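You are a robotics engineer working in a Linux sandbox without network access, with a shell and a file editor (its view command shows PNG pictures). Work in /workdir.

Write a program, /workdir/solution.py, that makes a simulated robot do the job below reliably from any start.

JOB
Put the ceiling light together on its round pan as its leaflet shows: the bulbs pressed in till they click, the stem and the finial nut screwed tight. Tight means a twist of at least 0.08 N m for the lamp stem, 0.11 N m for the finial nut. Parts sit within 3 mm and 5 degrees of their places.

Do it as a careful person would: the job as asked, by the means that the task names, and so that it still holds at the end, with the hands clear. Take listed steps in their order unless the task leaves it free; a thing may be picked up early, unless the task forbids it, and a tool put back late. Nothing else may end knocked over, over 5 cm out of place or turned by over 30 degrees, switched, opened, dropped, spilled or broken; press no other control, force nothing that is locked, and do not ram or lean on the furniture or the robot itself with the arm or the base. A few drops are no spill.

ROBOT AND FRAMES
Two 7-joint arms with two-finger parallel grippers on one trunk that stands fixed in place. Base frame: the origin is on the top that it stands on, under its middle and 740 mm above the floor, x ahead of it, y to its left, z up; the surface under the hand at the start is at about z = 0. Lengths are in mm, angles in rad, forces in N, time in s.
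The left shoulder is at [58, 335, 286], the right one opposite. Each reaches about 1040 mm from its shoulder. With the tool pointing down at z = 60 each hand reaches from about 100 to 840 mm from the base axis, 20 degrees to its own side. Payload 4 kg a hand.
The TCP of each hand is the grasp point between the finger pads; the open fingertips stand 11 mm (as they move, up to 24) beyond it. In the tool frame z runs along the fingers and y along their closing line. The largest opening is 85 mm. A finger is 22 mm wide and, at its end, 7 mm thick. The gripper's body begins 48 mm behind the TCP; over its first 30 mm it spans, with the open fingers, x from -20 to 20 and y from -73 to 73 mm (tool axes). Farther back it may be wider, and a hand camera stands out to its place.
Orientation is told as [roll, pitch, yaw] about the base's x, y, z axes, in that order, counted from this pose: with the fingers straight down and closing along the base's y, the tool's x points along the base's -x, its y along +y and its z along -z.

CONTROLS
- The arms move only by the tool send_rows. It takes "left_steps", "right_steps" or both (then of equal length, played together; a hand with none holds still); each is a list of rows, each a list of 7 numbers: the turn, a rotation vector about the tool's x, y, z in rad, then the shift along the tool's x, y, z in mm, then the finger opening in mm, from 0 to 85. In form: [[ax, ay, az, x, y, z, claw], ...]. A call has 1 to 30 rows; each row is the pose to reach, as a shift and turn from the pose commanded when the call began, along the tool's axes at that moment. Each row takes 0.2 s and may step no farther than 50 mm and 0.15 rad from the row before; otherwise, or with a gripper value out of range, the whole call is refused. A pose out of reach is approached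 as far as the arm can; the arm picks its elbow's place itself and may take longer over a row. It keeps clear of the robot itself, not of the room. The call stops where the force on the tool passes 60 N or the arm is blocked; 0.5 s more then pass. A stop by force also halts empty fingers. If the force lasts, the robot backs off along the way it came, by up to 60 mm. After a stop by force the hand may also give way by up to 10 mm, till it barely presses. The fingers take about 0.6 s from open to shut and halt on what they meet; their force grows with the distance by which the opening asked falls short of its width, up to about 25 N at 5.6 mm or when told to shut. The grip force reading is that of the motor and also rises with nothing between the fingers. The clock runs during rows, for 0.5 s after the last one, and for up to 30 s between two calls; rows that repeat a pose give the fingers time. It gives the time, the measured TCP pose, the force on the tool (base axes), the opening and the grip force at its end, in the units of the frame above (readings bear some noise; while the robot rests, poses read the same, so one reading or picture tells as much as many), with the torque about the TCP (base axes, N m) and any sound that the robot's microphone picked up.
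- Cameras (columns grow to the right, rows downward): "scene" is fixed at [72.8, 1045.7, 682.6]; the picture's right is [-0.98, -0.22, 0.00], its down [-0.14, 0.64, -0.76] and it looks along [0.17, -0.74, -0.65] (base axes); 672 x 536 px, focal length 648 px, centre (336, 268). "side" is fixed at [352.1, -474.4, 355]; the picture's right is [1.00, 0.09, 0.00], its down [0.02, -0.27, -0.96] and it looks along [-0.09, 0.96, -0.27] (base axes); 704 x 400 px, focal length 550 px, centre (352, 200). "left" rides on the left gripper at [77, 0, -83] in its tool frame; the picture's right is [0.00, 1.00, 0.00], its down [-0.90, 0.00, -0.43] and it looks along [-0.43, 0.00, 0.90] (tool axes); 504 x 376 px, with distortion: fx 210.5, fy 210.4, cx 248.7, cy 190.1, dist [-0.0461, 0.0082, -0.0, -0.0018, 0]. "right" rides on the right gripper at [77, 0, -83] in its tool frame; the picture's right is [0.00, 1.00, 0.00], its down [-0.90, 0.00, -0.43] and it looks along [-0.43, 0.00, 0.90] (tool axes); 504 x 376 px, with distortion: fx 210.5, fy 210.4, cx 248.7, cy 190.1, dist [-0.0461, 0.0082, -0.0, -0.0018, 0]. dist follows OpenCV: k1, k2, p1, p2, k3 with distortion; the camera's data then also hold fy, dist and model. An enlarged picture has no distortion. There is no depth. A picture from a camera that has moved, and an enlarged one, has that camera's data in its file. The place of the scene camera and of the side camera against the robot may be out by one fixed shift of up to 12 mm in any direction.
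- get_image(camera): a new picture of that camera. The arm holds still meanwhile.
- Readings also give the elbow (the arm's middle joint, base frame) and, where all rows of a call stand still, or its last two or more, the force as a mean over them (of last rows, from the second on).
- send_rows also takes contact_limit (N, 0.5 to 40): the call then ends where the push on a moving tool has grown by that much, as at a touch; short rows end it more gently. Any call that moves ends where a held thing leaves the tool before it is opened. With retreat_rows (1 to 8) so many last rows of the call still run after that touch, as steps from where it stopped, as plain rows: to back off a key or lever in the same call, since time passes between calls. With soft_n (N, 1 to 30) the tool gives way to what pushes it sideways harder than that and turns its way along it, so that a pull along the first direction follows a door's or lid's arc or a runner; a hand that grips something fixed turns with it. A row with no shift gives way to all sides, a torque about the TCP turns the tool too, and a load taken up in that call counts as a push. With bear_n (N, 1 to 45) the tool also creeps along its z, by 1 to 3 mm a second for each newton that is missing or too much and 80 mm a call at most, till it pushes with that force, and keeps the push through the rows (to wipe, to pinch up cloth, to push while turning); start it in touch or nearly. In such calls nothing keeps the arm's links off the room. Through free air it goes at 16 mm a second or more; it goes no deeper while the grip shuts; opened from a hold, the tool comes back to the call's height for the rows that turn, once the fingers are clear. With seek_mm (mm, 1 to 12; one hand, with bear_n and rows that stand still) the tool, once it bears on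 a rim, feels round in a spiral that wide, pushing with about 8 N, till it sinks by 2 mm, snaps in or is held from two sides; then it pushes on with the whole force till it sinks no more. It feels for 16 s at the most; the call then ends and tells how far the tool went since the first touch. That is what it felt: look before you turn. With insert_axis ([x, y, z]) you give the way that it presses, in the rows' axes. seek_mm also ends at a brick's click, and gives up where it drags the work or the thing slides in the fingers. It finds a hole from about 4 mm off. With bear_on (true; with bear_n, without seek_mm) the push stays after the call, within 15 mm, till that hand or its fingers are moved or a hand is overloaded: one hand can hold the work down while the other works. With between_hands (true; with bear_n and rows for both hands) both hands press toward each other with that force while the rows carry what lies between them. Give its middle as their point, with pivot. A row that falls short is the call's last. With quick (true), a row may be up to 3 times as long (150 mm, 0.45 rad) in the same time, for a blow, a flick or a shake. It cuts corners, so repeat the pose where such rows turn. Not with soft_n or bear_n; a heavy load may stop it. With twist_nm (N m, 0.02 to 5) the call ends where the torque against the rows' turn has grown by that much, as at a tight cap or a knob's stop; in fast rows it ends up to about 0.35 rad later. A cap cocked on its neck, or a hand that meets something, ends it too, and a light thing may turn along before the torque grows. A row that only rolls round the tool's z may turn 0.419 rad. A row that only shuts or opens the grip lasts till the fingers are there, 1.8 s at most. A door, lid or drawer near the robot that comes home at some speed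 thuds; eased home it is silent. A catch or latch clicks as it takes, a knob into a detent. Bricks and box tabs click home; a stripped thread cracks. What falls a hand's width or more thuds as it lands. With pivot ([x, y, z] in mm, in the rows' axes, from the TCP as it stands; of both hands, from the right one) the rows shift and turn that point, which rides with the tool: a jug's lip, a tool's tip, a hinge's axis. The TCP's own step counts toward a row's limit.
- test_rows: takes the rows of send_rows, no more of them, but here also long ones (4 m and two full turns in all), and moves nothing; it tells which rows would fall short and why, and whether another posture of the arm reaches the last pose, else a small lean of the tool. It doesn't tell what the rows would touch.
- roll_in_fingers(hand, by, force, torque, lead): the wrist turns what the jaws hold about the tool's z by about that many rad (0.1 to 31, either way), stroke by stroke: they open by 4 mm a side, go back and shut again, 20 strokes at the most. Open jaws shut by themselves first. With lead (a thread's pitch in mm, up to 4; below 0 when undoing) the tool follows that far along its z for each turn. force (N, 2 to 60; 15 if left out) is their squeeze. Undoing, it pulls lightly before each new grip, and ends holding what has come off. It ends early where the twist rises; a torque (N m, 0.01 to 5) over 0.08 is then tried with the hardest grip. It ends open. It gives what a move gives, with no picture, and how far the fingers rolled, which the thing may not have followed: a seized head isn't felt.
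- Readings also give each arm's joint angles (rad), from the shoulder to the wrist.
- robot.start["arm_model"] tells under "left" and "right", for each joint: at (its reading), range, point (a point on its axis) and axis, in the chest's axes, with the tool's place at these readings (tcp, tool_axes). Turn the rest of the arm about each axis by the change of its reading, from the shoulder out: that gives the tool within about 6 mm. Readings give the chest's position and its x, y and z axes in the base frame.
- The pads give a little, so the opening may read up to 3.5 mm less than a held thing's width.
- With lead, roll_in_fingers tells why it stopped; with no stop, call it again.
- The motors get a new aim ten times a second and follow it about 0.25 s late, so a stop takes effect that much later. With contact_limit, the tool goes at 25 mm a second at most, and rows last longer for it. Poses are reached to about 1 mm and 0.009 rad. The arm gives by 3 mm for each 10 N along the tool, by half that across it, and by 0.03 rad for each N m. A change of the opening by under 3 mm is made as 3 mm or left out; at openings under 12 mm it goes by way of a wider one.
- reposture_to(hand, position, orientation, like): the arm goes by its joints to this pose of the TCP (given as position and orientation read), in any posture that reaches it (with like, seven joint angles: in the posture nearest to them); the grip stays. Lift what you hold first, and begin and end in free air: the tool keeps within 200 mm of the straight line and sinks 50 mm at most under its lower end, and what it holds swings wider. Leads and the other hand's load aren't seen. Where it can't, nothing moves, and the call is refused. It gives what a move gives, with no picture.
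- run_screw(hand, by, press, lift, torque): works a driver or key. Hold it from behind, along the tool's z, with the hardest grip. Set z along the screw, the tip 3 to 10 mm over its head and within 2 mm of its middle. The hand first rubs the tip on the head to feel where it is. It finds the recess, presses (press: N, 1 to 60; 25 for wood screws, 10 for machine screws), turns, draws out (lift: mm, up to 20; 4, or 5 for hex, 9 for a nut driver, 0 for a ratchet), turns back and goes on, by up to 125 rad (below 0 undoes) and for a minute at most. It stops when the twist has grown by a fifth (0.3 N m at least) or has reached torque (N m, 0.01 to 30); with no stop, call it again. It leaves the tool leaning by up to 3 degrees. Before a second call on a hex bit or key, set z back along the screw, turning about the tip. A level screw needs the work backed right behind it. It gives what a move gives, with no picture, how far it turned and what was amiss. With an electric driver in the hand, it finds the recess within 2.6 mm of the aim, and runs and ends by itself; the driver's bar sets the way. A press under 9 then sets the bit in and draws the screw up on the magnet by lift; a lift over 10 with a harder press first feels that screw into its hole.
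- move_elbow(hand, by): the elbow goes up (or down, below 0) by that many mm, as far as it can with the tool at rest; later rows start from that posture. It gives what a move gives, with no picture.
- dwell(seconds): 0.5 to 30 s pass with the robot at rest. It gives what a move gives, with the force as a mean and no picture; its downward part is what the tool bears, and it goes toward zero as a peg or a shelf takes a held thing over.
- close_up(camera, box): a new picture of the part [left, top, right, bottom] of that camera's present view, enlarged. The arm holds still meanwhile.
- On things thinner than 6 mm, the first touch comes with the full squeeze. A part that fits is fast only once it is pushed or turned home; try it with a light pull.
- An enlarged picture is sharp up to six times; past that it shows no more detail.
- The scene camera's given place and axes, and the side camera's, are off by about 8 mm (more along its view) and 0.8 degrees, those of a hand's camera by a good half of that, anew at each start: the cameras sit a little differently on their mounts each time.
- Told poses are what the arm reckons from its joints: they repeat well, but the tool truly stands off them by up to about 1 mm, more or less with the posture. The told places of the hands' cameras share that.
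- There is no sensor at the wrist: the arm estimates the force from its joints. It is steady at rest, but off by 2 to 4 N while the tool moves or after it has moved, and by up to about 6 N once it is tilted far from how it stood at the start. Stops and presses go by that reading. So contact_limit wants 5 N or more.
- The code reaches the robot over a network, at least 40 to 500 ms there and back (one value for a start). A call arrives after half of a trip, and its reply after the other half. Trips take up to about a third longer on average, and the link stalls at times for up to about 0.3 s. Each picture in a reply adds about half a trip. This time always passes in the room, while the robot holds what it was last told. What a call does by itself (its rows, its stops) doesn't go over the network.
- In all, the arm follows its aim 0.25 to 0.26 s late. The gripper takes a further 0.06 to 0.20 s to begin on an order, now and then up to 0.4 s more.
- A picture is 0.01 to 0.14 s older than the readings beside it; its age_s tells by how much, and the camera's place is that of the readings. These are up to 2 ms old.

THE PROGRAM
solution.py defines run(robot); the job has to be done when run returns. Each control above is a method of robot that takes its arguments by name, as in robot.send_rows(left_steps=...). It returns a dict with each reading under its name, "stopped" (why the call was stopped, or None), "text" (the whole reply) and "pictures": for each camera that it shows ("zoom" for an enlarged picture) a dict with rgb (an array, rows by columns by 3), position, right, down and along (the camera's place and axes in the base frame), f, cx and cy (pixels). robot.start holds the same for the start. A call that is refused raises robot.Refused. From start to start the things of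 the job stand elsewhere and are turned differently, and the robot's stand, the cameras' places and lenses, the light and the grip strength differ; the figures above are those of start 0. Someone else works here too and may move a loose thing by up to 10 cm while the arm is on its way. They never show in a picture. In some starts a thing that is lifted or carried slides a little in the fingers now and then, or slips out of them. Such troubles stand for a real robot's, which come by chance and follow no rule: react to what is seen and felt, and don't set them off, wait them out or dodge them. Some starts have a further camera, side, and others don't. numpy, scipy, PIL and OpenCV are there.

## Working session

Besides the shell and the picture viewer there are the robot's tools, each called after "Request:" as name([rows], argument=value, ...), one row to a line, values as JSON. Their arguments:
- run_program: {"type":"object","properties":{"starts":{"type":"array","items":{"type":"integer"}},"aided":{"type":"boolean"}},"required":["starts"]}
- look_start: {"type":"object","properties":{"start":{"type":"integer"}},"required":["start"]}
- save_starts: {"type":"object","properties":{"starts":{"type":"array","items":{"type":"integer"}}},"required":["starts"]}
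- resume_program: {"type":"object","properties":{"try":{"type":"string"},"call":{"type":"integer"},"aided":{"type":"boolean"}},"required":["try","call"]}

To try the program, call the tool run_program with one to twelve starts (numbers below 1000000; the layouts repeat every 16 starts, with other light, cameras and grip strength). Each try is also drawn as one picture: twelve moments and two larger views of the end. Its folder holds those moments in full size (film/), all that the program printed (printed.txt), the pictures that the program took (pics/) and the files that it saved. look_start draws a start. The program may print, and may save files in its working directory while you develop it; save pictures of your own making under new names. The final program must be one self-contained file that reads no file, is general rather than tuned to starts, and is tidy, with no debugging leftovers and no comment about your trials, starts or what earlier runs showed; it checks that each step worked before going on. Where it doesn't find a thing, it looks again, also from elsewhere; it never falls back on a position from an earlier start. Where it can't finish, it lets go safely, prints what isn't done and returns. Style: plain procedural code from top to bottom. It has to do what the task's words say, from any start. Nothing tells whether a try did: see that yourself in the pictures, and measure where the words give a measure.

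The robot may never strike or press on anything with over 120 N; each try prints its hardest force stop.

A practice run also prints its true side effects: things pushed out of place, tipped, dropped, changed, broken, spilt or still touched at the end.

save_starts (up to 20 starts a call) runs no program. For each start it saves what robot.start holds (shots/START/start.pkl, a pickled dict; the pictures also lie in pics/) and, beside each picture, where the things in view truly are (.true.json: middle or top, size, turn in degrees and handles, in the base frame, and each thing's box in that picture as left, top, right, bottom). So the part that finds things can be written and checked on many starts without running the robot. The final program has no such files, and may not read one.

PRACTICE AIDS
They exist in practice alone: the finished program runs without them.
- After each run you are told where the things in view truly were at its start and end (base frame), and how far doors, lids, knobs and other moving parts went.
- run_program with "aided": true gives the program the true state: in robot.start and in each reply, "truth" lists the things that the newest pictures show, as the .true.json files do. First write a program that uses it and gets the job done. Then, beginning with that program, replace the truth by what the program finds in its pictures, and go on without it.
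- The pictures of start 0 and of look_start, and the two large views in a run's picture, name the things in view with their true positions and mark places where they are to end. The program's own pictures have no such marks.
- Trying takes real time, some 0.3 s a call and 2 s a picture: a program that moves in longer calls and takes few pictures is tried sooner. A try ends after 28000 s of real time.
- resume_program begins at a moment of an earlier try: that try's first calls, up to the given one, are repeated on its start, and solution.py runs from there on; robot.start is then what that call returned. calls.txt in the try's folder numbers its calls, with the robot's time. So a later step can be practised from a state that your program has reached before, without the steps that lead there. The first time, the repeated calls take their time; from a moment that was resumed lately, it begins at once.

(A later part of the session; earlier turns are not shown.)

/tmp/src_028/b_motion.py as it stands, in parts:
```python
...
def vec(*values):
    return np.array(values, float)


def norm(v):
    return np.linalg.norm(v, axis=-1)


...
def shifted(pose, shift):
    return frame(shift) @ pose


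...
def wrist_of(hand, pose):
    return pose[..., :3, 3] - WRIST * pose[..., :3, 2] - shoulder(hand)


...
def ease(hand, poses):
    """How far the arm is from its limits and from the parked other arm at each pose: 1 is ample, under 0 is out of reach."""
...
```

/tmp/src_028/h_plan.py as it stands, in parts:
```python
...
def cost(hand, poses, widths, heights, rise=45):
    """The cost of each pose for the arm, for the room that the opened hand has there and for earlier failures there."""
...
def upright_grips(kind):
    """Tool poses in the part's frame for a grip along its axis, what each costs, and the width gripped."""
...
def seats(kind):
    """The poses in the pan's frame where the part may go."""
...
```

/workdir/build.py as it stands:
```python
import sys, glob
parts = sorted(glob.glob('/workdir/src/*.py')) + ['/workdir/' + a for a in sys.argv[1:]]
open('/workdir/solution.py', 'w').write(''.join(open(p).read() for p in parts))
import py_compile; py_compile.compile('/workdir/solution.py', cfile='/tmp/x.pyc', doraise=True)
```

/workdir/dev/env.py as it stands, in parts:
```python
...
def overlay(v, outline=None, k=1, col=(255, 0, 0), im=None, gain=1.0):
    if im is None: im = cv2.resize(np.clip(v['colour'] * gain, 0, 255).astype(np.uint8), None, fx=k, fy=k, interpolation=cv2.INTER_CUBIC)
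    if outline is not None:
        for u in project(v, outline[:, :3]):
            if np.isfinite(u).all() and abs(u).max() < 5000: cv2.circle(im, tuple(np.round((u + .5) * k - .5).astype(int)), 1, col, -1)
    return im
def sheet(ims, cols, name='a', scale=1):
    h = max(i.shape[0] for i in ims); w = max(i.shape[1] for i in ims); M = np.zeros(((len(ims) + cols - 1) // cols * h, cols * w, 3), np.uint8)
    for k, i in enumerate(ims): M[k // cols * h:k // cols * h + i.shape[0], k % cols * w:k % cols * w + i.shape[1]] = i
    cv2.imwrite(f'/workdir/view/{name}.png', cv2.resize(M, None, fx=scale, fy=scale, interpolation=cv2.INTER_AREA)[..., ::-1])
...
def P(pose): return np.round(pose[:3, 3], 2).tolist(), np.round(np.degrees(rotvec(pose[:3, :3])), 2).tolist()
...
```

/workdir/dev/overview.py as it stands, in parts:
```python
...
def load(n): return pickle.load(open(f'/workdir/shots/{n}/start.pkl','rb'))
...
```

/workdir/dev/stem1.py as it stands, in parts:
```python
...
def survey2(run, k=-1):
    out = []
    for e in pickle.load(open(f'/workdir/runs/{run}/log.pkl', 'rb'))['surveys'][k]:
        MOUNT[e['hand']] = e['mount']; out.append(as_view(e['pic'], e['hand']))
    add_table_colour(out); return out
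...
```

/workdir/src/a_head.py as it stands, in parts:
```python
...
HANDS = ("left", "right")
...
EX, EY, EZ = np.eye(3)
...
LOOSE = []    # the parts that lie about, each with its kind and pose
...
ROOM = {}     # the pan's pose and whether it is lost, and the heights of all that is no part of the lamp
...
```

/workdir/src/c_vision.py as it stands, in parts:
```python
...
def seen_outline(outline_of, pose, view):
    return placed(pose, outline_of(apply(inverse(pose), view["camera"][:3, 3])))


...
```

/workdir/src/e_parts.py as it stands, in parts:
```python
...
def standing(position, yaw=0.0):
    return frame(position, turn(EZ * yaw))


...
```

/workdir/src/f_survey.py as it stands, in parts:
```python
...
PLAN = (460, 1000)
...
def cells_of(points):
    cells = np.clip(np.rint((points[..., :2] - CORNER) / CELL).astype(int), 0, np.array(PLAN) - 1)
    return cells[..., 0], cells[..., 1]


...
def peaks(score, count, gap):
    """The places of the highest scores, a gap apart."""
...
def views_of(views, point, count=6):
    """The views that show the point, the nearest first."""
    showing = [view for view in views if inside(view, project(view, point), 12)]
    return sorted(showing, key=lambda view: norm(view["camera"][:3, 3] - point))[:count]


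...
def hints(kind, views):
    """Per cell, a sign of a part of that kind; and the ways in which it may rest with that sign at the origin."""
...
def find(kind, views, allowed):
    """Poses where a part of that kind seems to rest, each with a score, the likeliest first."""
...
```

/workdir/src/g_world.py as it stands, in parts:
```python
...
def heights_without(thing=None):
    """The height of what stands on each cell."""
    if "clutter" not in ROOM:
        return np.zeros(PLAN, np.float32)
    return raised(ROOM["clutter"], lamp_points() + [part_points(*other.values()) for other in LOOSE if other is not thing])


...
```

```bash
cd /workdir && cat exp/trace.py && python3 build.py exp/trace.py && rm -rf /tmp/src_030 && cp -r src /tmp/src_030 && free -m && df -h /workdir | tail -1
```

```text
# ======== tracing for practice runs
import pickle, time, traceback, copy
OUT = open('log.txt', 'a', buffering=1); LOG = []; CALLS = [0]; DEPTH = []; T0 = time.time()
def log(*a): print(*a, file=OUT)
def P(pose): return f"{np.round(pose[:3, 3], 1).tolist()} {np.round(np.degrees(rotvec(pose[:3, :3])), 1).tolist()}"
class Spy:
    def __init__(self, robot): self.robot = robot; self.start = robot.start
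    def __getattr__(self, name):
        fn = getattr(self.robot, name)
        if not callable(fn) or name == 'Refused': return fn
        def call(**kw):
            CALLS[0] += 1
            if CALLS[0] > 2000 or time.time() - T0 > 5400: raise RuntimeError('watchdog')
            try: r = fn(**kw)
            except self.robot.Refused as e: log(f'!! REFUSED #{CALLS[0]} {name}: {e}'); raise
            if name != 'close_up':
                h = kw.get('hand') or ('left' if 'left_steps' in kw else 'right')
                extra = {k: v for k, v in r.items() if not k.startswith(('left_', 'right_', 'left joints', 'right joints', 'chest', 'truth', 'pictures', 'text', 'stopped')) and k != 't'}
                opt = {k: v for k, v in kw.items() if k in ('contact_limit', 'bear_n', 'seek_mm')}
                log(f"   #{CALLS[0]} {r['t']} {name[:4]}{opt or ''} {h[0]} {r[h + '_position']} {np.round(r[h + '_orientation'], 2).tolist()} w{r[h + '_width']} F{r[h + '_ft_force']} q3 {r[h + '_joint angles'][2]:.1f} q7 {r[h + '_joint angles'][6]:.1f}", (r['stopped'] or '').replace('; the commanded pose now lies on the row\'s line, as far along as the tool got', '').replace('the force on the tool changed by as much as was asked', 'touch'), extra or '')
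            return r
        return call
_as_view = as_view
def as_view(picture, hand): return dict(_as_view(picture, hand), picture=picture, call=CALLS[0])
_fit_part = fit_part
def fit_part(views, outline_of, pose, *a, **k):
    out, share = _fit_part(views, outline_of, pose, *a, **k)
    if DEPTH and DEPTH[-1] in ('sight_part', 'sight_load', 'sight_lamp', 'hand_over', 'hand_back', 'hover'):
        name = f"f{views[-1]['call']:03d}_{len(LOG):03d}_{DEPTH[-1]}"; v = views[-1]
        im = np.ascontiguousarray(v['picture']['rgb'].copy())
        for u in project(v, seen_outline(outline_of, out, v)[:, :3]):
            if abs(u).max() < 5000: cv2.circle(im, tuple(np.round(u).astype(int)), 1, (255, 0, 0), -1)
        cv2.imwrite(name + '.jpg', im[..., ::-1])
        LOG.append(dict(name=name, pics=[v['picture'] for v in views], hand=v['hand'], mount=MOUNT[v['hand']], start=pose, pose=out, share=share, tools={h: told(h) for h in HANDS}, load=copy.deepcopy(LOAD), fitted=list(FITTED), pan=ROOM['pan']))
        log(f"      fit {name} share {share:.2f} {P(out)} moved {np.round(out[:3, 3] - pose[:3, 3], 1).tolist()}")
    return out, share
def state(): return copy.deepcopy(dict(AIM=AIM, CLAW=CLAW, MOUNT=MOUNT, LENS=LENS, LOAD=LOAD, LOOSE=LOOSE, MISSED=MISSED, LEVEL=LEVEL, FITTED=FITTED, ROOM=ROOM))
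STATES = {}
def traced_call(name):
    fn = globals()[name]
    def call(*a, **k):
        words = [x for x in a if isinstance(x, str)]
        if name in ('pick', 'hand_over', 'fit_load', 'put_down', 'take_stock', 'hand_back'): log(f"== {name} {words} after call {CALLS[0]}"); STATES[CALLS[0]] = state()
        DEPTH.append(name); t0 = time.process_time()
        try: out = fn(*a, **k)
        except Trouble as e:
            if not getattr(e, 'told', 0): log(f"!! TROUBLE in {name}: {e}"); e.told = 1
            raise
        finally: DEPTH.pop()
        if name == 'plan': log(f"   plan {a[0]['kind']} {P(a[0]['pose'])}: cost {out[0]:.2f} {out[1]} width {out[3]} spot {None if out[4] is None else np.round(out[4][:2, 3])}")
        if name == 'measure_mount': log('   mount', words, out, P(inverse(CAMERA) @ MOUNT.get(a[0], CAMERA)))
        if name == 'map_table': log('   MAP pan', P(ROOM['pan']), *[f"\n      {t['kind']} {np.round(middle(*t.values()), 1).tolist()}" for t in LOOSE])
        if name == 'sight_load': log('      rel', P(LOAD[a[1]]['pose']))
        if name == 'survey':
            SURVEYS.append([dict(pic=v['picture'], hand=v['hand'], mount=MOUNT[v['hand']]) for v in out])
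        return out
    globals()[name] = call
SURVEYS = []
TIME_LIMIT = 2800
_lower = lower
def lower(robot, hand, *a):
    out = _lower(robot, hand, *a); log(f"   high {LOAD[hand]['kind']} {out:.1f}")
    return out
for _n in ('pick', 'hand_over', 'fit_load', 'put_down', 'plan', 'measure_mount', 'map_table', 'sight_part', 'sight_load', 'sight_lamp', 'set_on_lamp', 'survey', 'take_stock', 'find_pan', 'hover', 'hand_back', 'check_seated', 'screw_tight'):
    if _n in globals(): traced_call(_n)
_run = run
def run(robot):
    try: _run(Spy(robot))
    except Exception: log(traceback.format_exc()); print('CRASH', traceback.format_exc()[-300:])
    finally: pickle.dump(dict(fits=LOG, states=STATES, surveys=SURVEYS), open('log.pkl', 'wb'))
               total        used        free      shared  buff/cache   available
Mem:            3984         359        3161          13         699        3625
Swap:              0           0           0
/dev/vda        252G  6.9G   75G   9% /
```

Request:
run_program(starts=[76,77,78,79,80,81,83,89])

```text
start 76: the program ran to its end; ended at 1075 s after 463 calls; force stops 0; side effects: none; picture: runs/030_start76/film.png
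truly, at the start (base frame, mm): lamp pan middle [310.0, 33.0, 15.0], turned -86.0 degrees; reflector middle [211.0, -233.0, 20.0], turned 1.0 degrees; dome shade middle [305.0, 266.0, 59.0], turned -13.0 degrees; trim ring middle [469.0, 43.0, 4.0], turned -82.0 degrees; light bulb middle [364.0, -162.0, 11.0], turned 178.0 degrees; light bulb middle [443.0, -331.0, 11.0], turned 126.0 degrees; light bulb middle [477.0, -119.0, 11.0], turned -43.0 degrees; lamp stem middle [478.0, -30.0, 68.0], turned -101.0 degrees; finial nut middle [468.0, 147.0, 13.0], turned -31.0 degrees; bulb block middle [412.0, -171.0, 9.0], turned -92.0 degrees; stem block middle [478.0, -30.0, 13.0], turned -101.0 degrees; leaflet middle [619.0, 10.0, 133.0], turned -90.0 degrees; sign post middle [355.0, -420.0, 47.0], turned -90.0 degrees; ball cap middle [270.0, -425.0, 18.0], turned -90.0 degrees
truly, at the end (base frame, mm): lamp pan middle [310.0, 34.0, 15.0], turned -87.0 degrees; reflector middle [310.0, 34.0, 28.0], turned -87.0 degrees; dome shade middle [311.0, 35.0, 67.0], turned -30.0 degrees; trim ring middle [310.0, 35.0, 130.0], turned -78.0 degrees; light bulb middle [267.0, 32.0, 50.0], turned 89.0 degrees; light bulb middle [333.0, -2.0, 50.0], turned -86.0 degrees; light bulb middle [329.0, 73.0, 50.0], turned -86.0 degrees; lamp stem middle [310.0, 34.0, 79.0], turned -111.0 degrees; finial nut middle [310.0, 34.0, 153.0], turned 158.0 degrees; two tile middle [360.0, -716.0, 38.0], turned -90.0 degrees; dollar tile middle [360.0, -664.0, 38.0], turned -90.0 degrees; zero tile middle [360.0, -768.0, 38.0], turned -90.0 degrees; sign plinth middle [250.0, -690.0, 19.0], turned -90.0 degrees; five tile middle [360.0, -612.0, 38.0], turned -90.0 degrees; three tile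 middle [360.0, -820.0, 38.0], turned -90.0 degrees; tile rack middle [360.0, -690.0, 8.0], turned -90.0 degrees
Setback: the left hand met something on its way down to the bulb

start 77: the program ran to its end; ended at 1140 s after 545 calls; force stops 0; side effects: none; picture: runs/030_start77/film.png
truly, at the start (base frame, mm): lamp pan middle [215.0, -10.0, 15.0], turned -87.0 degrees; reflector middle [274.0, -265.0, 20.0], turned 140.0 degrees; dome shade middle [374.0, 234.0, 59.0], turned -30.0 degrees; trim ring middle [462.0, 56.0, 4.0], turned 21.0 degrees; light bulb middle [485.0, 57.0, 18.0], turned 5.0 degrees; light bulb middle [479.0, -180.0, 11.0], turned -54.0 degrees; light bulb middle [465.0, -73.0, 11.0], turned 95.0 degrees; lamp stem middle [384.0, -4.0, 68.0], turned -68.0 degrees; finial nut middle [358.0, 74.0, 13.0], turned 174.0 degrees; bulb block middle [420.0, -190.0, 9.0], turned -90.0 degrees; leaflet middle [619.0, 10.0, 133.0], turned -90.0 degrees; stem block middle [384.0, -4.0, 13.0], turned -68.0 degrees; sign post middle [355.0, -420.0, 47.0], turned -90.0 degrees; ball cap middle [270.0, -425.0, 18.0], turned -90.0 degrees; zero tile middle [359.0, -508.0, 38.0], turned -90.0 degrees
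truly, at the end (base frame, mm): lamp pan middle [215.0, -9.0, 15.0], turned -90.0 degrees; reflector middle [216.0, -9.0, 28.0], turned -90.0 degrees; dome shade middle [216.0, -8.0, 67.0], turned -29.0 degrees; trim ring middle [216.0, -9.0, 130.0], turned 27.0 degrees; light bulb middle [237.0, -47.0, 50.0], turned 89.0 degrees; light bulb middle [237.0, 28.0, 50.0], turned -89.0 degrees; light bulb middle [172.0, -10.0, 50.0], turned -86.0 degrees; lamp stem middle [215.0, -9.0, 79.0], turned -50.0 degrees; finial nut middle [215.0, -10.0, 153.0], turned 106.0 degrees; two tile middle [359.0, -716.0, 38.0], turned -90.0 degrees; dollar tile middle [359.0, -664.0, 38.0], turned -90.0 degrees; zero tile middle [359.0, -768.0, 38.0], turned -90.0 degrees; sign plinth middle [250.0, -690.0, 19.0], turned -90.0 degrees; five tile middle [359.0, -612.0, 38.0], turned -90.0 degrees; three tile middle [359.0, -820.0, 38.0], turned -90.0 degrees; tile rack middle [360.0, -690.0, 8.0], turned -90.0 degrees
Setback: the bulb isn't where it was
Setback: the bulb didn't go down into its place

start 78: the program ran to its end; ended at 1073 s after 488 calls; force stops 0; side effects: none; picture: runs/030_start78/film.png
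truly, at the start (base frame, mm): lamp pan middle [287.0, 382.0, 15.0], turned -97.0 degrees; reflector middle [197.0, 79.0, 20.0], turned -110.0 degrees; dome shade middle [312.0, 631.0, 59.0], turned -87.0 degrees; trim ring middle [483.0, 241.0, 4.0], turned -71.0 degrees; light bulb middle [485.0, 194.0, 11.0], turned -65.0 degrees; light bulb middle [466.0, 119.0, 11.0], turned 26.0 degrees; light bulb middle [414.0, 16.0, 11.0], turned 75.0 degrees; lamp stem middle [438.0, 315.0, 68.0], turned -92.0 degrees; finial nut middle [458.0, 518.0, 13.0], turned 52.0 degrees; sign post middle [355.0, -70.0, 47.0], turned -90.0 degrees; leaflet middle [619.0, 360.0, 133.0], turned -90.0 degrees; bulb block middle [417.0, 168.0, 9.0], turned -92.0 degrees; ball cap middle [270.0, -75.0, 18.0], turned -90.0 degrees; zero tile middle [359.0, -158.0, 38.0], turned -90.0 degrees; stem block middle [438.0, 315.0, 13.0], turned -92.0 degrees; nine tile middle [359.0, -210.0, 38.0], turned -90.0 degrees
truly, at the end (base frame, mm): lamp pan middle [287.0, 384.0, 15.0], turned -99.0 degrees; reflector middle [287.0, 384.0, 28.0], turned -99.0 degrees; dome shade middle [287.0, 384.0, 67.0], turned -127.0 degrees; trim ring middle [287.0, 384.0, 130.0], turned -104.0 degrees; light bulb middle [302.0, 344.0, 50.0], turned 82.0 degrees; light bulb middle [244.0, 391.0, 50.0], turned -99.0 degrees; light bulb middle [314.0, 417.0, 50.0], turned -99.0 degrees; lamp stem middle [287.0, 384.0, 79.0], turned -81.0 degrees; finial nut middle [287.0, 384.0, 153.0], turned -137.0 degrees; six tile middle [359.0, -522.0, 38.0], turned -90.0 degrees; three tile middle [359.0, -470.0, 38.0], turned -90.0 degrees; zero tile middle [359.0, -418.0, 38.0], turned -90.0 degrees
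Setback: the right hand didn't get hold of the bulb

start 79: the program ran to its end; ended at 945 s after 392 calls; force stops 0; side effects: none; picture: runs/030_start79/film.png
truly, at the start (base frame, mm): lamp pan middle [255.0, 460.0, 15.0], turned -90.0 degrees; reflector middle [84.0, 153.0, 20.0], turned -160.0 degrees; dome shade middle [216.0, 693.0, 59.0], turned -117.0 degrees; trim ring middle [397.0, 683.0, 4.0], turned 31.0 degrees; light bulb middle [276.0, 144.0, 11.0], turned 128.0 degrees; light bulb middle [223.0, 331.0, 11.0], turned 87.0 degrees; light bulb middle [405.0, 126.0, 11.0], turned 76.0 degrees; lamp stem middle [396.0, 429.0, 68.0], turned -93.0 degrees; finial nut middle [404.0, 579.0, 13.0], turned 8.0 degrees; leaflet middle [559.0, 449.0, 133.0], turned -93.0 degrees; stem block middle [396.0, 429.0, 13.0], turned -93.0 degrees; sign post middle [305.0, 30.0, 47.0], turned -90.0 degrees; zero tile middle [309.0, -58.0, 38.0], turned -90.0 degrees; nine tile middle [309.0, -110.0, 38.0], turned -90.0 degrees; ball cap middle [220.0, 25.0, 18.0], turned -90.0 degrees; five tile middle [309.0, -162.0, 38.0], turned -90.0 degrees
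truly, at the end (base frame, mm): lamp pan middle [255.0, 463.0, 15.0], turned -99.0 degrees; reflector middle [254.0, 464.0, 28.0], turned -99.0 degrees; dome shade middle [254.0, 463.0, 67.0], turned -159.0 degrees; trim ring middle [254.0, 463.0, 130.0], turned 9.0 degrees; light bulb middle [212.0, 470.0, 50.0], turned -99.0 degrees; light bulb middle [282.0, 497.0, 50.0], turned -99.0 degrees; light bulb middle [270.0, 423.0, 50.0], turned -98.0 degrees; lamp stem middle [255.0, 463.0, 79.0], turned -86.0 degrees; finial nut middle [255.0, 463.0, 153.0], turned -109.0 degrees; six tile middle [309.0, -422.0, 38.0], turned -90.0 degrees; stem block middle [396.0, 429.0, 13.0], turned -93.0 degrees; three tile middle [309.0, -370.0, 38.0], turned -90.0 degrees

start 80: the program ran to its end; ended at 1191 s after 776 calls; force stops 0; side effects: none; picture: runs/030_start80/film.png
truly, at the start (base frame, mm): lamp pan middle [238.0, 350.0, 15.0], turned -96.0 degrees; reflector middle [143.0, 122.0, 20.0], turned 164.0 degrees; dome shade middle [174.0, 603.0, 59.0], turned 10.0 degrees; trim ring middle [421.0, 505.0, 4.0], turned -91.0 degrees; light bulb middle [417.0, 504.0, 19.0], turned 83.0 degrees; light bulb middle [521.0, 134.0, 11.0], turned -31.0 degrees; light bulb middle [296.0, 121.0, 11.0], turned -180.0 degrees; lamp stem middle [419.0, 375.0, 68.0], turned -105.0 degrees; finial nut middle [480.0, 286.0, 13.0], turned 6.0 degrees; sign post middle [355.0, -20.0, 47.0], turned -90.0 degrees; zero tile middle [359.0, -108.0, 38.0], turned -90.0 degrees; ball cap middle [270.0, -25.0, 18.0], turned -90.0 degrees; nine tile middle [359.0, -160.0, 38.0], turned -90.0 degrees; stem block middle [419.0, 375.0, 13.0], turned -105.0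 degrees; five tile middle [359.0, -212.0, 38.0], turned -90.0 degrees; leaflet middle [613.0, 404.0, 133.0], turned -89.0 degrees
truly, at the end (base frame, mm): lamp pan middle [239.0, 350.0, 15.0], turned -97.0 degrees; reflector middle [239.0, 350.0, 28.0], turned -97.0 degrees; dome shade middle [174.0, 603.0, 59.0], turned 10.0 degrees; trim ring middle [421.0, 505.0, 4.0], turned -91.0 degrees; light bulb middle [255.0, 310.0, 50.0], turned 83.0 degrees; light bulb middle [196.0, 355.0, 50.0], turned 82.0 degrees; light bulb middle [264.0, 384.0, 50.0], turned -97.0 degrees; lamp stem middle [419.0, 375.0, 68.0], turned -105.0 degrees; finial nut middle [480.0, 286.0, 13.0], turned 6.0 degrees; six tile middle [359.0, -472.0, 38.0], turned -90.0 degrees; three tile middle [359.0, -420.0, 38.0], turned -90.0 degrees
Setback: neither hand can get at the stem
Setback: neither hand can get at the stem
Setback: neither hand can get at the stem
Setback: neither hand can get at the stem
Setback: neither hand can get at the stem
Setback: neither hand can get at the stem
Setback: neither hand can get at the stem
Setback: neither hand can get at the stem
Setback: neither hand can get at the stem
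Not fitted: lamp stem, dome shade, trim ring, finial nut

start 81: the program ran to its end; ended at 984 s after 389 calls; force stops 0; side effects: none; picture: runs/030_start81/film.png
truly, at the start (base frame, mm): lamp pan middle [290.0, 113.0, 15.0], turned -88.0 degrees; reflector middle [216.0, -137.0, 20.0], turned 134.0 degrees; dome shade middle [321.0, 357.0, 59.0], turned 14.0 degrees; trim ring middle [442.0, 202.0, 4.0], turned -64.0 degrees; light bulb middle [391.0, 167.0, 11.0], turned 13.0 degrees; light bulb middle [542.0, -161.0, 11.0], turned -30.0 degrees; light bulb middle [473.0, 12.0, 11.0], turned 105.0 degrees; lamp stem middle [464.0, 70.0, 68.0], turned -86.0 degrees; finial nut middle [469.0, 397.0, 13.0], turned 142.0 degrees; stem block middle [464.0, 70.0, 13.0], turned -86.0 degrees; bulb block middle [420.0, -90.0, 9.0], turned -90.0 degrees; leaflet middle [619.0, 110.0, 133.0], turned -90.0 degrees; sign post middle [355.0, -320.0, 47.0], turned -90.0 degrees; ball cap middle [270.0, -325.0, 18.0], turned -90.0 degrees
truly, at the end (base frame, mm): lamp pan middle [290.0, 114.0, 15.0], turned -88.0 degrees; reflector middle [290.0, 114.0, 28.0], turned -89.0 degrees; dome shade middle [290.0, 114.0, 67.0], turned -34.0 degrees; trim ring middle [290.0, 115.0, 130.0], turned -99.0 degrees; light bulb middle [247.0, 113.0, 50.0], turned 92.0 degrees; light bulb middle [313.0, 78.0, 50.0], turned 91.0 degrees; light bulb middle [311.0, 152.0, 50.0], turned 94.0 degrees; lamp stem middle [290.0, 114.0, 79.0], turned -69.0 degrees; finial nut middle [290.0, 114.0, 153.0], turned 94.0 degrees; three tile middle [360.0, -720.0, 38.0], turned -90.0 degrees; zero tile middle [360.0, -668.0, 38.0], turned -90.0 degrees;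 six tile middle [360.0, -772.0, 38.0], turned -90.0 degrees; two tile middle [360.0, -616.0, 38.0], turned -90.0 degrees; sign plinth middle [250.0, -590.0, 19.0], turned -90.0 degrees; dollar tile middle [360.0, -564.0, 38.0], turned -90.0 degrees; tile rack middle [360.0, -590.0, 8.0], turned -90.0 degrees

start 83: the program ran to its end; ended at 994 s after 406 calls; force stops 0; side effects: none; picture: runs/030_start83/film.png
truly, at the start (base frame, mm): lamp pan middle [305.0, 10.0, 15.0], turned -90.0 degrees; reflector middle [247.0, -223.0, 20.0], turned -16.0 degrees; dome shade middle [384.0, 291.0, 59.0], turned -177.0 degrees; trim ring middle [477.0, 119.0, 4.0], turned -113.0 degrees; light bulb middle [465.0, -106.0, 11.0], turned 38.0 degrees; light bulb middle [382.0, -358.0, 11.0], turned -110.0 degrees; light bulb middle [368.0, -152.0, 11.0], turned 169.0 degrees; lamp stem middle [473.0, 1.0, 68.0], turned -97.0 degrees; finial nut middle [395.0, 148.0, 13.0], turned 59.0 degrees; bulb block middle [420.0, -190.0, 9.0], turned -90.0 degrees; leaflet middle [616.0, -1.0, 133.0], turned -90.0 degrees; stem block middle [473.0, 1.0, 13.0], turned -97.0 degrees; sign post middle [355.0, -420.0, 47.0], turned -90.0 degrees; ball cap middle [270.0, -425.0, 18.0], turned -90.0 degrees; zero tile middle [359.0, -508.0, 38.0], turned -90.0 degrees
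truly, at the end (base frame, mm): lamp pan middle [306.0, 9.0, 15.0], turned -92.0 degrees; reflector middle [306.0, 9.0, 28.0], turned -91.0 degrees; dome shade middle [307.0, 9.0, 67.0], turned 137.0 degrees; trim ring middle [306.0, 9.0, 130.0], turned -113.0 degrees; light bulb middle [263.0, 10.0, 50.0], turned -91.0 degrees; light bulb middle [329.0, 46.0, 50.0], turned 88.0 degrees; light bulb middle [327.0, -29.0, 50.0], turned 87.0 degrees; lamp stem middle [306.0, 9.0, 79.0], turned -98.0 degrees; finial nut middle [306.0, 9.0, 153.0], turned 158.0 degrees; two tile middle [359.0, -716.0, 38.0], turned -90.0 degrees; dollar tile middle [359.0, -664.0, 38.0], turned -90.0 degrees; zero tile middle [359.0, -768.0, 38.0], turned -90.0 degrees; sign plinth middle [250.0, -690.0, 19.0], turned -90.0 degrees; five tile middle [359.0, -612.0, 38.0], turned -90.0 degrees; three tile middle [359.0, -820.0, 38.0], turned -90.0 degrees; tile rack middle [360.0, -690.0, 8.0], turned -90.0 degrees

start 89: the program ran to its end; ended at 1630 s after 922 calls; force stops 0; side effects: none; picture: runs/030_start89/film.png
truly, at the start (base frame, mm): lamp pan middle [299.0, 421.0, 15.0], turned -79.0 degrees; reflector middle [249.0, 135.0, 20.0], turned -178.0 degrees; dome shade middle [230.0, 684.0, 59.0], turned 39.0 degrees; trim ring middle [466.0, 484.0, 4.0], turned 78.0 degrees; light bulb middle [259.0, 268.0, 11.0], turned 173.0 degrees; light bulb middle [414.0, 39.0, 11.0], turned 30.0 degrees; light bulb middle [366.0, 234.0, 11.0], turned -176.0 degrees; lamp stem middle [471.0, 338.0, 68.0], turned -101.0 degrees; finial nut middle [490.0, 678.0, 13.0], turned 33.0 degrees; sign post middle [355.0, -20.0, 47.0], turned -90.0 degrees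; zero tile middle [359.0, -108.0, 38.0], turned -90.0 degrees; ball cap middle [270.0, -25.0, 18.0], turned -90.0 degrees; nine tile middle [359.0, -160.0, 38.0], turned -90.0 degrees; five tile middle [359.0, -212.0, 38.0], turned -90.0 degrees; bulb block middle [420.0, 210.0, 9.0], turned -90.0 degrees; leaflet middle [613.0, 363.0, 133.0], turned -90.0 degrees
truly, at the end (base frame, mm): lamp pan middle [301.0, 425.0, 15.0], turned -97.0 degrees; reflector middle [301.0, 425.0, 28.0], turned -96.0 degrees; dome shade middle [230.0, 684.0, 59.0], turned 39.0 degrees; trim ring middle [466.0, 484.0, 4.0], turned 78.0 degrees; light bulb middle [326.0, 459.0, 50.0], turned -95.0 degrees; light bulb middle [258.0, 430.0, 50.0], turned -97.0 degrees; light bulb middle [317.0, 385.0, 50.0], turned -97.0 degrees; lamp stem middle [301.0, 425.0, 78.0], turned -91.0 degrees; finial nut middle [490.0, 678.0, 13.0], turned 33.0 degrees; six tile middle [359.0, -472.0, 38.0], turned -90.0 degrees; three tile middle [359.0, -420.0, 38.0], turned -90.0 degrees
Setback: the bulb didn't go down into its place
Setback: the bulb didn't go down into its place
Setback: no dome was seen
Setback: no dome was seen
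Setback: no dome was seen
Setback: no dome was seen
Setback: no dome was seen
Setback: no dome was seen
Setback: no dome was seen
Setback: no dome was seen
Setback: no dome was seen
Not fitted: dome shade, trim ring, finial nut
```

```bash
cd /workdir; ls runs/030_start80 | head; for s in 80 89; do echo "=== $s"; grep -E "^==|^!!|MAP|^      (reflector|dome|stem|bulb|ring|finial)|plan |mount|high" runs/030_start$s/log.txt | cut -c1-170 | head -90; done
```

```text
calls.txt
f103_000_sight_part.jpg
f110_001_sight_lamp.jpg
f111_002_sight_lamp.jpg
f114_003_sight_load.jpg
f114_004_sight_load.jpg
f114_005_sight_load.jpg
f116_006_sight_load.jpg
f116_007_sight_load.jpg
f116_008_sight_load.jpg
=== 80
== take_stock [] after call 0
   mount ['left'] True [-1.5, 2.2, -6.2] [0.4, -0.1, 0.2]
   mount ['right'] True [-2.1, 3.1, -0.8] [0.2, -0.1, -0.1]
   MAP pan [238.2, 350.0, 0.9] [0.0, -0.0, -96.5] 
      reflector [143.1, 122.7, 20.1] 
      dome [174.7, 603.2, 59.8] 
      stem [419.9, 375.7, 69.4] 
      bulb [416.6, 504.6, 18.4] 
      bulb [296.0, 121.8, 10.1] 
      bulb [521.3, 134.9, 10.1] 
      finial [479.9, 286.6, 13.3] 
      ring [420.8, 505.5, 4.3]
== pick ['reflector'] after call 96
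   plan reflector [143.1, 122.7, 0.1] [-0.0, 0.0, 163.9]: cost 0.39 right width 29 spot None
== fit_load ['right'] after call 107
   high reflector 0.6
== pick ['bulb'] after call 124
   plan bulb [413.5, 474.4, 18.0] [6.5, 123.5, 124.9]: cost 0.11 left width 21.0 spot None
   plan bulb [296.3, 152.2, 10.1] [90.1, -0.5, -0.5]: cost 0.44 right width 21.0 spot None
   plan bulb [506.6, 161.5, 9.5] [86.7, 22.4, 23.0]: cost 2.64 right width 21.0 spot [456.  55.]
== hand_over ['left'] after call 136
== fit_load ['right'] after call 156
   high bulb 1.9
== pick ['bulb'] after call 167
   plan bulb [296.3, 152.2, 10.1] [90.1, -0.5, -0.5]: cost 0.45 right width 21.0 spot None
   plan bulb [506.6, 161.5, 9.5] [86.7, 22.4, 23.0]: cost 3.00 right width 21.0 spot [456.  55.]
== hand_over ['right'] after call 176
== fit_load ['left'] after call 197
   high bulb 0.9
== pick ['bulb'] after call 207
   plan bulb [506.6, 161.5, 9.5] [86.7, 22.4, 23.0]: cost 3.02 right width 21.0 spot [456.  55.]
== put_down ['right'] after call 219
== pick ['bulb'] after call 224
   plan bulb [456.3, 55.2, 10.5] [80.9, -46.7, -46.7]: cost 0.44 left width 21.0 spot None
== hand_over ['left'] after call 237
== fit_load ['right'] after call 255
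   high bulb 4.0
== pick ['stem'] after call 266
   plan stem [419.9, 375.7, 7.3] [0.0, 0.0, -0.0]: cost inf left width 22.5 spot None
!! TROUBLE in pick: neither hand can get at the stem
== take_stock [] after call 266
   MAP pan [238.9, 350.4, -0.3] [0.0, -0.0, -96.8] 
      dome [174.4, 603.3, 59.3] 
      stem [419.8, 375.7, 68.8] 
      finial [479.8, 286.7, 13.0] 
      ring [421.4, 505.5, 5.0]
== pick ['stem'] after call 336
   plan stem [419.8, 375.7, 6.7] [0.0, 0.0, -0.0]: cost inf left width 22.5 spot None
!! TROUBLE in pick: neither hand can get at the stem
== take_stock [] after call 336
   MAP pan [239.1, 350.4, -0.3] [0.0, -0.0, -96.9] 
      dome [174.6, 603.5, 59.2] 
      stem [419.6, 375.6, 68.6] 
      finial [479.8, 286.7, 13.1] 
      ring [421.1, 505.5, 4.8]
== pick ['stem'] after call 396
   plan stem [419.6, 375.6, 6.5] [0.0, 0.0, -7.6]: cost inf left width 22.5 spot None
!! TROUBLE in pick: neither hand can get at the stem
== take_stock [] after call 396
   MAP pan [239.2, 350.4, -0.3] [0.0, -0.0, -96.8] 
      dome [174.9, 603.4, 60.0] 
      stem [419.2, 375.6, 69.0] 
      finial [479.9, 286.9, 13.7] 
      ring [420.7, 505.3, 5.0]
== pick ['stem'] after call 460
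   plan stem [419.2, 375.6, 6.9] [0.0, 0.0, -0.0]: cost inf left width 22.5 spot None
!! TROUBLE in pick: neither hand can get at the stem
== take_stock [] after call 460
   MAP pan [238.8, 350.2, -0.3] [0.0, -0.0, -96.7] 
      dome [174.5, 603.2, 59.5] 
      stem [419.7, 375.8, 69.3] 
      finial [479.7, 286.7, 13.4] 
      ring [421.2, 505.4, 5.3]
== pick ['stem'] after call 524
   plan stem [419.7, 375.8, 7.2] [0.0, 0.0, 0.0]: cost inf left width 22.5 spot None
!! TROUBLE in pick: neither hand can get at the stem
== take_stock [] after call 524
   MAP pan [239.0, 350.4, -0.3] [0.0, -0.0, -96.8] 
      dome [174.5, 603.3, 59.3] 
      stem [419.5, 375.6, 69.0] 
      finial [479.8, 286.9, 13.4] 
      ring [420.9, 505.4, 4.9]
== pick ['stem'] after call 586
   plan stem [419.5, 375.6, 6.9] [0.0, -0.0, 0.1]: cost inf left width 22.5 spot None
!! TROUBLE in pick: neither hand can get at the stem
== take_stock [] after call 586
   MAP pan [239.1, 350.4, -0.3] [0.0, -0.0, -96.9] 
      dome [174.7, 603.1, 59.4] 
      stem [419.5, 375.5, 68.8] 
      finial [479.8, 286.9, 13.1] 
=== 89
== take_stock [] after call 0
   mount ['left'] True [0.8, 0.8, -8.0] [0.3, 0.9, -0.0]
   mount ['right'] True [4.8, -7.4, -3.4] [0.3, -0.0, -0.4]
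   MAP pan [298.1, 421.1, 1.7] [-0.0, 0.0, -79.3] 
      reflector [248.7, 134.2, 20.4] 
      stem [471.2, 338.7, 69.7] 
      bulb [258.7, 268.6, 12.1] 
      bulb [413.7, 39.7, 10.2] 
      bulb [365.0, 234.9, 10.9] 
      finial [489.0, 678.2, 11.5] 
      ring [466.2, 483.2, 5.2]
== pick ['reflector'] after call 96
   plan reflector [248.7, 134.2, 0.4] [-0.0, -0.0, -178.1]: cost 0.33 left width 29 spot None
== fit_load ['left'] after call 105
   high reflector 21.8
   high reflector 0.9
== pick ['bulb'] after call 127
   plan bulb [256.9, 238.3, 11.8] [3.5, 125.1, 126.2]: cost 1.56 right width 21.0 spot None
   plan bulb [426.3, 12.0, 9.9] [24.6, -113.2, -114.1]: cost 2.64 left width 21.0 spot [460.  30.]
   plan bulb [367.2, 265.2, 11.1] [90.5, -3.2, -3.2]: cost 1.26 right width 21.0 spot None
== hand_over ['right'] after call 138
== fit_load ['left'] after call 158
   high bulb 11.2
   high bulb 8.9
   high bulb 8.9
   high bulb 11.1
   high bulb 11.1
   high bulb 11.2
!! TROUBLE in set_on_lamp: the bulb didn't go down into its place
== take_stock [] after call 187
== hand_back ['left'] after call 188
== hand_over ['right'] after call 203
== fit_load ['left'] after call 221
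   high bulb 0.3
== pick ['bulb'] after call 230
   plan bulb [256.9, 238.3, 11.8] [3.5, 125.1, 126.2]: cost 1.56 right width 21.0 spot None
   plan bulb [426.3, 12.0, 9.9] [24.6, -113.2, -114.1]: cost 2.64 left width 21.0 spot [460.  30.]
== hand_over ['right'] after call 244
== fit_load ['left'] after call 263
   high bulb 8.9
   high bulb 10.3
   high bulb 9.0
   high bulb 10.2
   high bulb 10.2
   high bulb 10.1
!! TROUBLE in set_on_lamp: the bulb didn't go down into its place
== take_stock [] after call 292
== hand_back ['left'] after call 293
== hand_over ['right'] after call 307
== fit_load ['left'] after call 328
   high bulb -0.1
== pick ['bulb'] after call 337
   plan bulb [426.3, 12.0, 9.9] [24.6, -113.2, -114.1]: cost 2.99 left width 21.0 spot [460.  30.]
== put_down ['left'] after call 346
== pick ['bulb'] after call 351
   plan bulb [460.4, 30.0, 10.5] [69.3, -69.3, -69.3]: cost 0.43 right width 21.0 spot None
== hand_over ['right'] after call 366
== fit_load ['left'] after call 384
   high bulb 0.8
== pick ['stem'] after call 393
   plan stem [471.2, 338.7, 7.6] [0.0, -0.0, -0.0]: cost 0.00 left width 22.5 spot None
== fit_load ['left'] after call 402
   high stem -0.9
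== pick ['dome'] after call 413
!! TROUBLE in pick: no dome was seen
== take_stock [] after call 413
   MAP pan [299.9, 424.2, -0.5] [-0.0, 0.0, -97.1] 
      finial [489.3, 677.7, 13.5] 
      ring [466.1, 483.1, 5.7]
== pick ['dome'] after call 483
!! TROUBLE in pick: no dome was seen
== take_stock [] after call 483
   MAP pan [299.7, 424.4, -0.5] [-0.0, 0.0, -96.8] 
      finial [489.0, 678.5, 11.4] 
      ring [466.2, 483.4, 4.9]
== pick ['dome'] after call 543
!! TROUBLE in pick: no dome was seen
== take_stock [] after call 543
   MAP pan [300.3, 424.7, -0.5] [-0.0, 0.0, -96.5] 
      finial [489.6, 677.9, 13.4] 
      ring [466.7, 483.3, 5.7]
== pick ['dome'] after call 607
!! TROUBLE in pick: no dome was seen
== take_stock [] after call 607
   MAP pan [300.0, 424.4, -0.5] [-0.0, 0.0, -96.9] 
      finial [489.1, 678.0, 11.4] 
      ring [466.2, 483.2, 5.2]
== pick ['dome'] after call 670
!! TROUBLE in pick: no dome was seen
== take_stock [] after call 670
```

```bash
cd /workdir && cat dev/env.py dev/stem1.py dev/map1.py | head -150
```

```text
import glob, pickle, json, sys, os
import numpy as np
np.set_printoptions(suppress=True, linewidth=200, precision=2)
for _f in sorted(glob.glob('/workdir/src/*.py')): exec(compile(open(_f).read(), _f, 'exec'))
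for _h in HANDS: MOUNT[_h] = CAMERA.copy()
def loadlog(run): return {e['name']: e for e in pickle.load(open(f'/workdir/runs/{run}/log.pkl', 'rb'))}
def V(e, mount=None):
    h = e['hand']; m = e['mount'] if mount is None else mount
    MOUNT[h] = m if m.shape == (4, 4) else CAMERA
    return as_view(e['pic'], h)
def overlay(v, outline=None, k=1, col=(255, 0, 0), im=None, gain=1.0):
    if im is None: im = cv2.resize(np.clip(v['colour'] * gain, 0, 255).astype(np.uint8), None, fx=k, fy=k, interpolation=cv2.INTER_CUBIC)
    if outline is not None:
        for u in project(v, outline[:, :3]):
            if np.isfinite(u).all() and abs(u).max() < 5000: cv2.circle(im, tuple(np.round((u + .5) * k - .5).astype(int)), 1, col, -1)
    return im
def sheet(ims, cols, name='a', scale=1):
    h = max(i.shape[0] for i in ims); w = max(i.shape[1] for i in ims); M = np.zeros(((len(ims) + cols - 1) // cols * h, cols * w, 3), np.uint8)
    for k, i in enumerate(ims): M[k // cols * h:k // cols * h + i.shape[0], k % cols * w:k % cols * w + i.shape[1]] = i
    cv2.imwrite(f'/workdir/view/{name}.png', cv2.resize(M, None, fx=scale, fy=scale, interpolation=cv2.INTER_AREA)[..., ::-1])
def truth_of(n):
    out = {}
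    for f in glob.glob(f'/workdir/shots/{n % 16}/pics/*.true.json'):
        for t in json.load(open(f))['things']: out[(t['name'], tuple(t['centre']))] = t
    return list(out.values())
SURVEY = {n % 16: f'019_start{n}' for n in (16, 17, 18, 20, 21, 23)}
SURVEY.update({n % 16: f'020_start{n}' for n in (19, 22, 24, 25, 26, 27, 28, 29, 30, 31)})
def survey_of(n): return [V(e) for k, e in loadlog(SURVEY[n]).items() if k[0] == 's']
def P(pose): return np.round(pose[:3, 3], 2).tolist(), np.round(np.degrees(rotvec(pose[:3, :3])), 2).tolist()
def PO(p, r): return frame(vec(*p), turn(np.radians(r)))
def unroll(v, pose, h0, h1, R, k=10, gain=1.0, gamma=1.0):
    """picture in (h, signed silhouette radius) coordinates"""
    eye = apply(inverse(pose), v['camera'][:3, 3]); a = heading(eye)
    hh, rr = np.meshgrid(np.arange(h0, h1, 1 / k), np.arange(-R, R, 1 / k))
    ang = a + np.sign(rr) * np.arccos(np.clip(abs(rr) / norm(eye[:2]), 0, 1))
    pts = np.stack([abs(rr) * np.cos(ang), abs(rr) * np.sin(ang), hh], -1)
    im = np.ascontiguousarray((255 * np.clip(sample(v['colour'], project(v, apply(pose, pts))) * gain / 255, 0, 1) ** gamma).astype(np.uint8))
    for h in range(int(np.ceil(h0 / 5) * 5), int(h1), 5):
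        cv2.putText(im, str(h), (int((h - h0) * k) - 6, 12), 0, .35, (255, 255, 0), 1)
        for r in range(-int(R // 5 * 5), int(R), 5): cv2.circle(im, (int((h - h0) * k), int((r + R) * k)), 1, (255, 0, 0), -1)
    return im
def fits_of(run): return {e['name'][:8]: e for e in pickle.load(open(f'/workdir/runs/{run}/log.pkl', 'rb'))['fits']}
def VS(e):
    MOUNT[e['hand']] = e['mount']; return [as_view(p, e['hand']) for p in e['pics']]
exec(open('/workdir/dev/env.py').read())
STEMS = {1: (510, 86, 52), 3: (414, 16, 32), 9: (480, 334, 88), 10: (411, 509, 21), 12: (463, -11, 75), 15: (387, 439, 69)}
def survey2(run, k=-1):
    out = []
    for e in pickle.load(open(f'/workdir/runs/{run}/log.pkl', 'rb'))['surveys'][k]:
        MOUNT[e['hand']] = e['mount']; out.append(as_view(e['pic'], e['hand']))
    add_table_colour(out); return out
def crop(v, p, r=110):
    u = np.round(project(v, vec(*p))).astype(int); im = np.pad(overlay(v) if 'im' not in v else v['im'], ((r, r), (r, r), (0, 0)))
    return cv2.resize(im[u[1]:u[1] + 2 * r, u[0]:u[0] + 2 * r], None, fx=1.3, fy=1.3, interpolation=cv2.INTER_CUBIC)
if __name__ == '__main__':
    ims = []
    for n, p in STEMS.items():
        vs = views_of(survey2(f'029_start{n}'), vec(*p), 6); ims += [crop(v, p) for v in vs] + [np.zeros((5, 5, 3), np.uint8)] * (6 - len(vs))
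    sheet(ims, 6)
exec(open('/workdir/dev/env.py').read())
import time
NAMES = dict(pan='lamp pan', reflector='reflector', bulb='light bulb', stem='lamp stem', dome='dome shade', ring='trim ring', finial='finial nut')
W = ['reflector'] + ['bulb'] * 3 + ['stem', 'dome', 'ring', 'finial']
for n in map(int, sys.argv[1:]):
    vs = survey_of(n); t0 = time.time(); add_table_colour(vs); T = truth_of(n); map_table(vs, W); s = ''
    for th in LOOSE:
        c = middle(*th.values()); d = min(norm(c[:2] - t['centre'][:2]) for t in T if t['name'] == NAMES[th['kind']]); s += f" {th['kind'][:3]} {d:.1f}"
    print(n, round(time.time() - t0), len(LOOSE), s, flush=True)
    pickle.dump((dict(ROOM), list(LOOSE)), open(f'/tmp/world{n}.pkl', 'wb'))
```

```bash
cd /workdir && cat > dev/f30.py <<'EOF'
exec(open('/workdir/dev/stem1.py').read().split("if __name__")[0])
vs = survey2('030_start89', 0)
p = (230, 684, 118)
near = views_of(vs, vec(*p), 8)
sheet([overlay(v, seen_outline(dome_outline, standing(vec(230, 684, 0)), v)) for v in near] + [v['colour'].astype(np.uint8) for v in near], len(near), 'a', 0.6)
print([(v['hand'], v['camera'][:3, 3].round()) for v in near])
for k in range(4):
    vs = survey2('030_start89', k)
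    print(k, [(P(p)[0], round(float(s), 2)) for p, s in find('dome', vs, np.ones(PLAN, bool))][:4])
    signs, _ = hints('dome', vs)
    print('   sign at truth', signs[cells_of(vec(230, 684, 0))], [(pl[:2].tolist(), round(float(signs[cells_of(pl)]), 2)) for pl in peaks(signs, 5, 20)])
EOF
python3 dev/f30.py
```

```text
[('left', array([308., 679., 392.])), ('left', array([308., 679., 393.])), ('left', array([309., 449., 390.]))]
0 [([503.29, 678.31, -0.59], 0.22), ([491.49, 473.87, -1.01], 0.19), ([505.51, 609.97, 0.53], 0.15), ([347.04, -539.18, 3.94], 0.14)]
   sign at truth 0.1492794 [([506.0, 678.0], 0.44), ([492.0, 472.0], 0.34), ([496.0, 542.0], 0.31), ([506.0, 610.0], 0.3), ([344.0, -538.0], 0.3)]
1 [([457.98, 255.54, 9.87], 0.24), ([498.23, 682.86, -2.63], 0.21), ([584.9, 512.16, -1.53], 0.19), ([484.85, 478.91, -1.26], 0.18)]
   sign at truth 0.14869665 [([500.0, 684.0], 0.43), ([498.0, 618.0], 0.37), ([488.0, 480.0], 0.35), ([492.0, 548.0], 0.33), ([496.0, 824.0], 0.32)]
2 [([499.5, 669.51, -4.7], 0.24), ([282.32, 452.49, 8.25], 0.18), ([498.16, 369.14, -0.41], 0.16), ([489.6, 465.41, -1.02], 0.16)]
   sign at truth 0.21171278 [([502.0, 668.0], 0.43), ([490.0, 534.0], 0.37), ([286.0, 772.0], 0.33), ([500.0, 366.0], 0.32), ([490.0, 464.0], 0.31)]
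3 [([511.23, 680.14, -3.32], 0.24), ([468.99, 249.43, 7.01], 0.2), ([498.41, 475.92, -0.41], 0.19), ([648.18, 545.54, -0.78], 0.19)]
   sign at truth 0.15417635 [([516.0, 678.0], 0.46), ([502.0, 476.0], 0.37), ([640.0, 500.0], 0.35), ([514.0, 614.0], 0.34), ([614.0, -696.0], 0.3)]
```

```bash
cd /workdir && cat > dev/f30b.py <<'EOF'
exec(open('/workdir/dev/env.py').read())
S = pickle.load(open('/workdir/runs/030_start80/log.pkl', 'rb'))['states'][266]
for k in ('LOOSE', 'FITTED', 'MISSED'): globals()[k][:] = S[k]
ROOM.update(S['ROOM'])
thing = [t for t in LOOSE if t['kind'] == 'stem'][0]
heights = heights_without(thing)
grips, extra, widths = upright_grips('stem')
for hand in HANDS:
    poses = (ROOM['pan'] @ seats('stem')[:, None] @ grips).reshape(-1, 4, 4)
    print(hand, 'seat ease', ease(hand, poses).max(), ease(hand, shifted(poses, 60 * EZ)).max(), 'span', norm(wrist_of(hand, poses[0])), wrist_of(hand, poses[0]), poses[0][:3, 3])
    print('   here', cost(hand, thing['pose'] @ grips, widths, heights).min())
EOF
python3 dev/f30b.py
```

```text
left seat ease -0.8091705141827428 0.5082917147324092 span 221.7248845745176 [179.17  19.95 129.07] [239.17 349.95 105.57]
   here 0.006312346297357486
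right seat ease 0.40303796511263956 -0.03790399476949157 span 714.9088610466208 [179.17 679.95 129.07] [239.17 349.95 105.57]
   here inf
```

View /workdir/view/a.png

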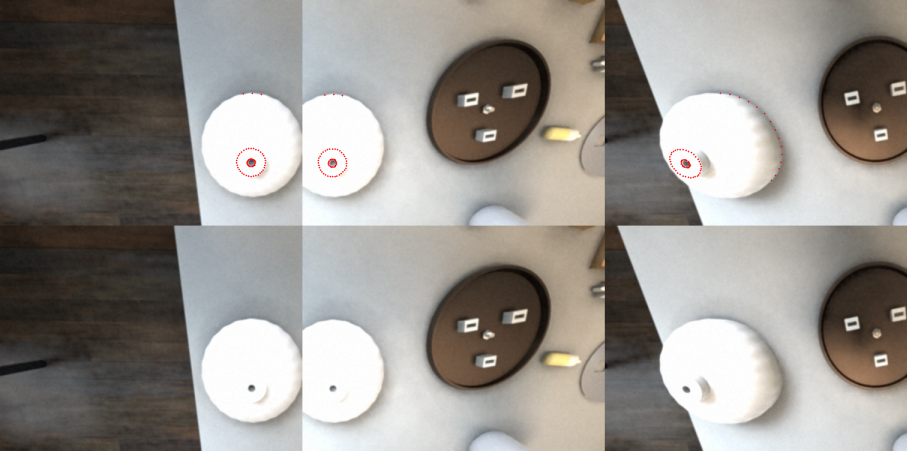

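```bash
cd /workdir && ls runs/030_start80 | grep -v jpg; python3 - <<'EOF'
import glob, json, re, pickle, numpy as np, collections
pans = collections.defaultdict(dict)
for n in range(16):
    for f in glob.glob(f'shots/{n}/pics/*.true.json'):
        for t in json.load(open(f))['things']:
            if t['name'] == 'lamp pan': pans[n][n] = t['centre'][:2]
for f in glob.glob('runs/*/log.txt'):
    n = int(re.search(r'start(\d+)', f).group(1))
    m = re.search(r'MAP pan \[([-\d.]+), ([-\d.]+)', open(f).read())
    if m: pans[n % 16][n] = [round(float(m.group(1))), round(float(m.group(2)))]
for l in sorted(pans):
    print(l, {n: (p, round(np.hypot(p[0] - 60, p[1] - 330)), round(np.hypot(p[0] - 60, p[1] + 330))) for n, p in sorted(pans[l].items())})
EOF
```

```text
calls.txt
film
film.png
log.pkl
log.txt
pics
printed.txt
solution.py
0 {0: ([238.0, 350.0], 179, 703), 32: ([238, 350], 179, 703), 48: ([239, 350], 180, 703), 64: ([238, 350], 179, 703), 80: ([238, 350], 179, 703)}
1 {1: ([290, 113], 316, 499), 33: ([291, 114], 316, 500), 81: ([290, 113], 316, 499)}
2 {2: ([227.0, 103.0], 282, 464), 34: ([226, 101], 283, 462), 66: ([227, 102], 283, 463)}
3 {3: ([306, 9], 404, 419), 35: ([306, 11], 403, 420), 83: ([306, 9], 404, 419)}
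4 {4: ([277.0, 494.0], 272, 852), 36: ([277, 494], 272, 852), 52: ([277, 495], 273, 853), 68: ([277, 494], 272, 852)}
5 {5: ([275.0, 439.0], 241, 798), 37: ([277, 440], 243, 800), 53: ([276, 438], 241, 798), 69: ([275, 439], 241, 798)}
6 {6: ([305.0, 10.0], 403, 419), 38: ([305, 10], 403, 419), 70: ([306, 10], 404, 420)}
7 {7: ([286.0, 137.0], 297, 519), 39: ([286, 137], 297, 519), 71: ([287, 136], 299, 518)}
8 {8: ([263.0, 149.0], 272, 520), 40: ([264, 150], 272, 522), 72: ([262, 149], 271, 520)}
9 {9: ([299, 422], 256, 789), 89: ([298, 421], 255, 788)}
10 {10: ([224, 467], 214, 814), 42: ([224, 466], 213, 813), 58: ([222, 467], 212, 813)}
11 {11: ([236.0, 21.0], 356, 393), 75: ([238, 20], 357, 393)}
12 {12: ([311, 32], 390, 441), 44: ([311, 33], 389, 441), 76: ([311, 33], 389, 441)}
13 {13: ([215.0, -10.0], 374, 356), 77: ([217, -9], 374, 357)}
14 {14: ([287.0, 382.0], 233, 747), 78: ([288, 380], 233, 746)}
15 {15: ([256, 460], 235, 814), 79: ([256, 459], 235, 813)}
```

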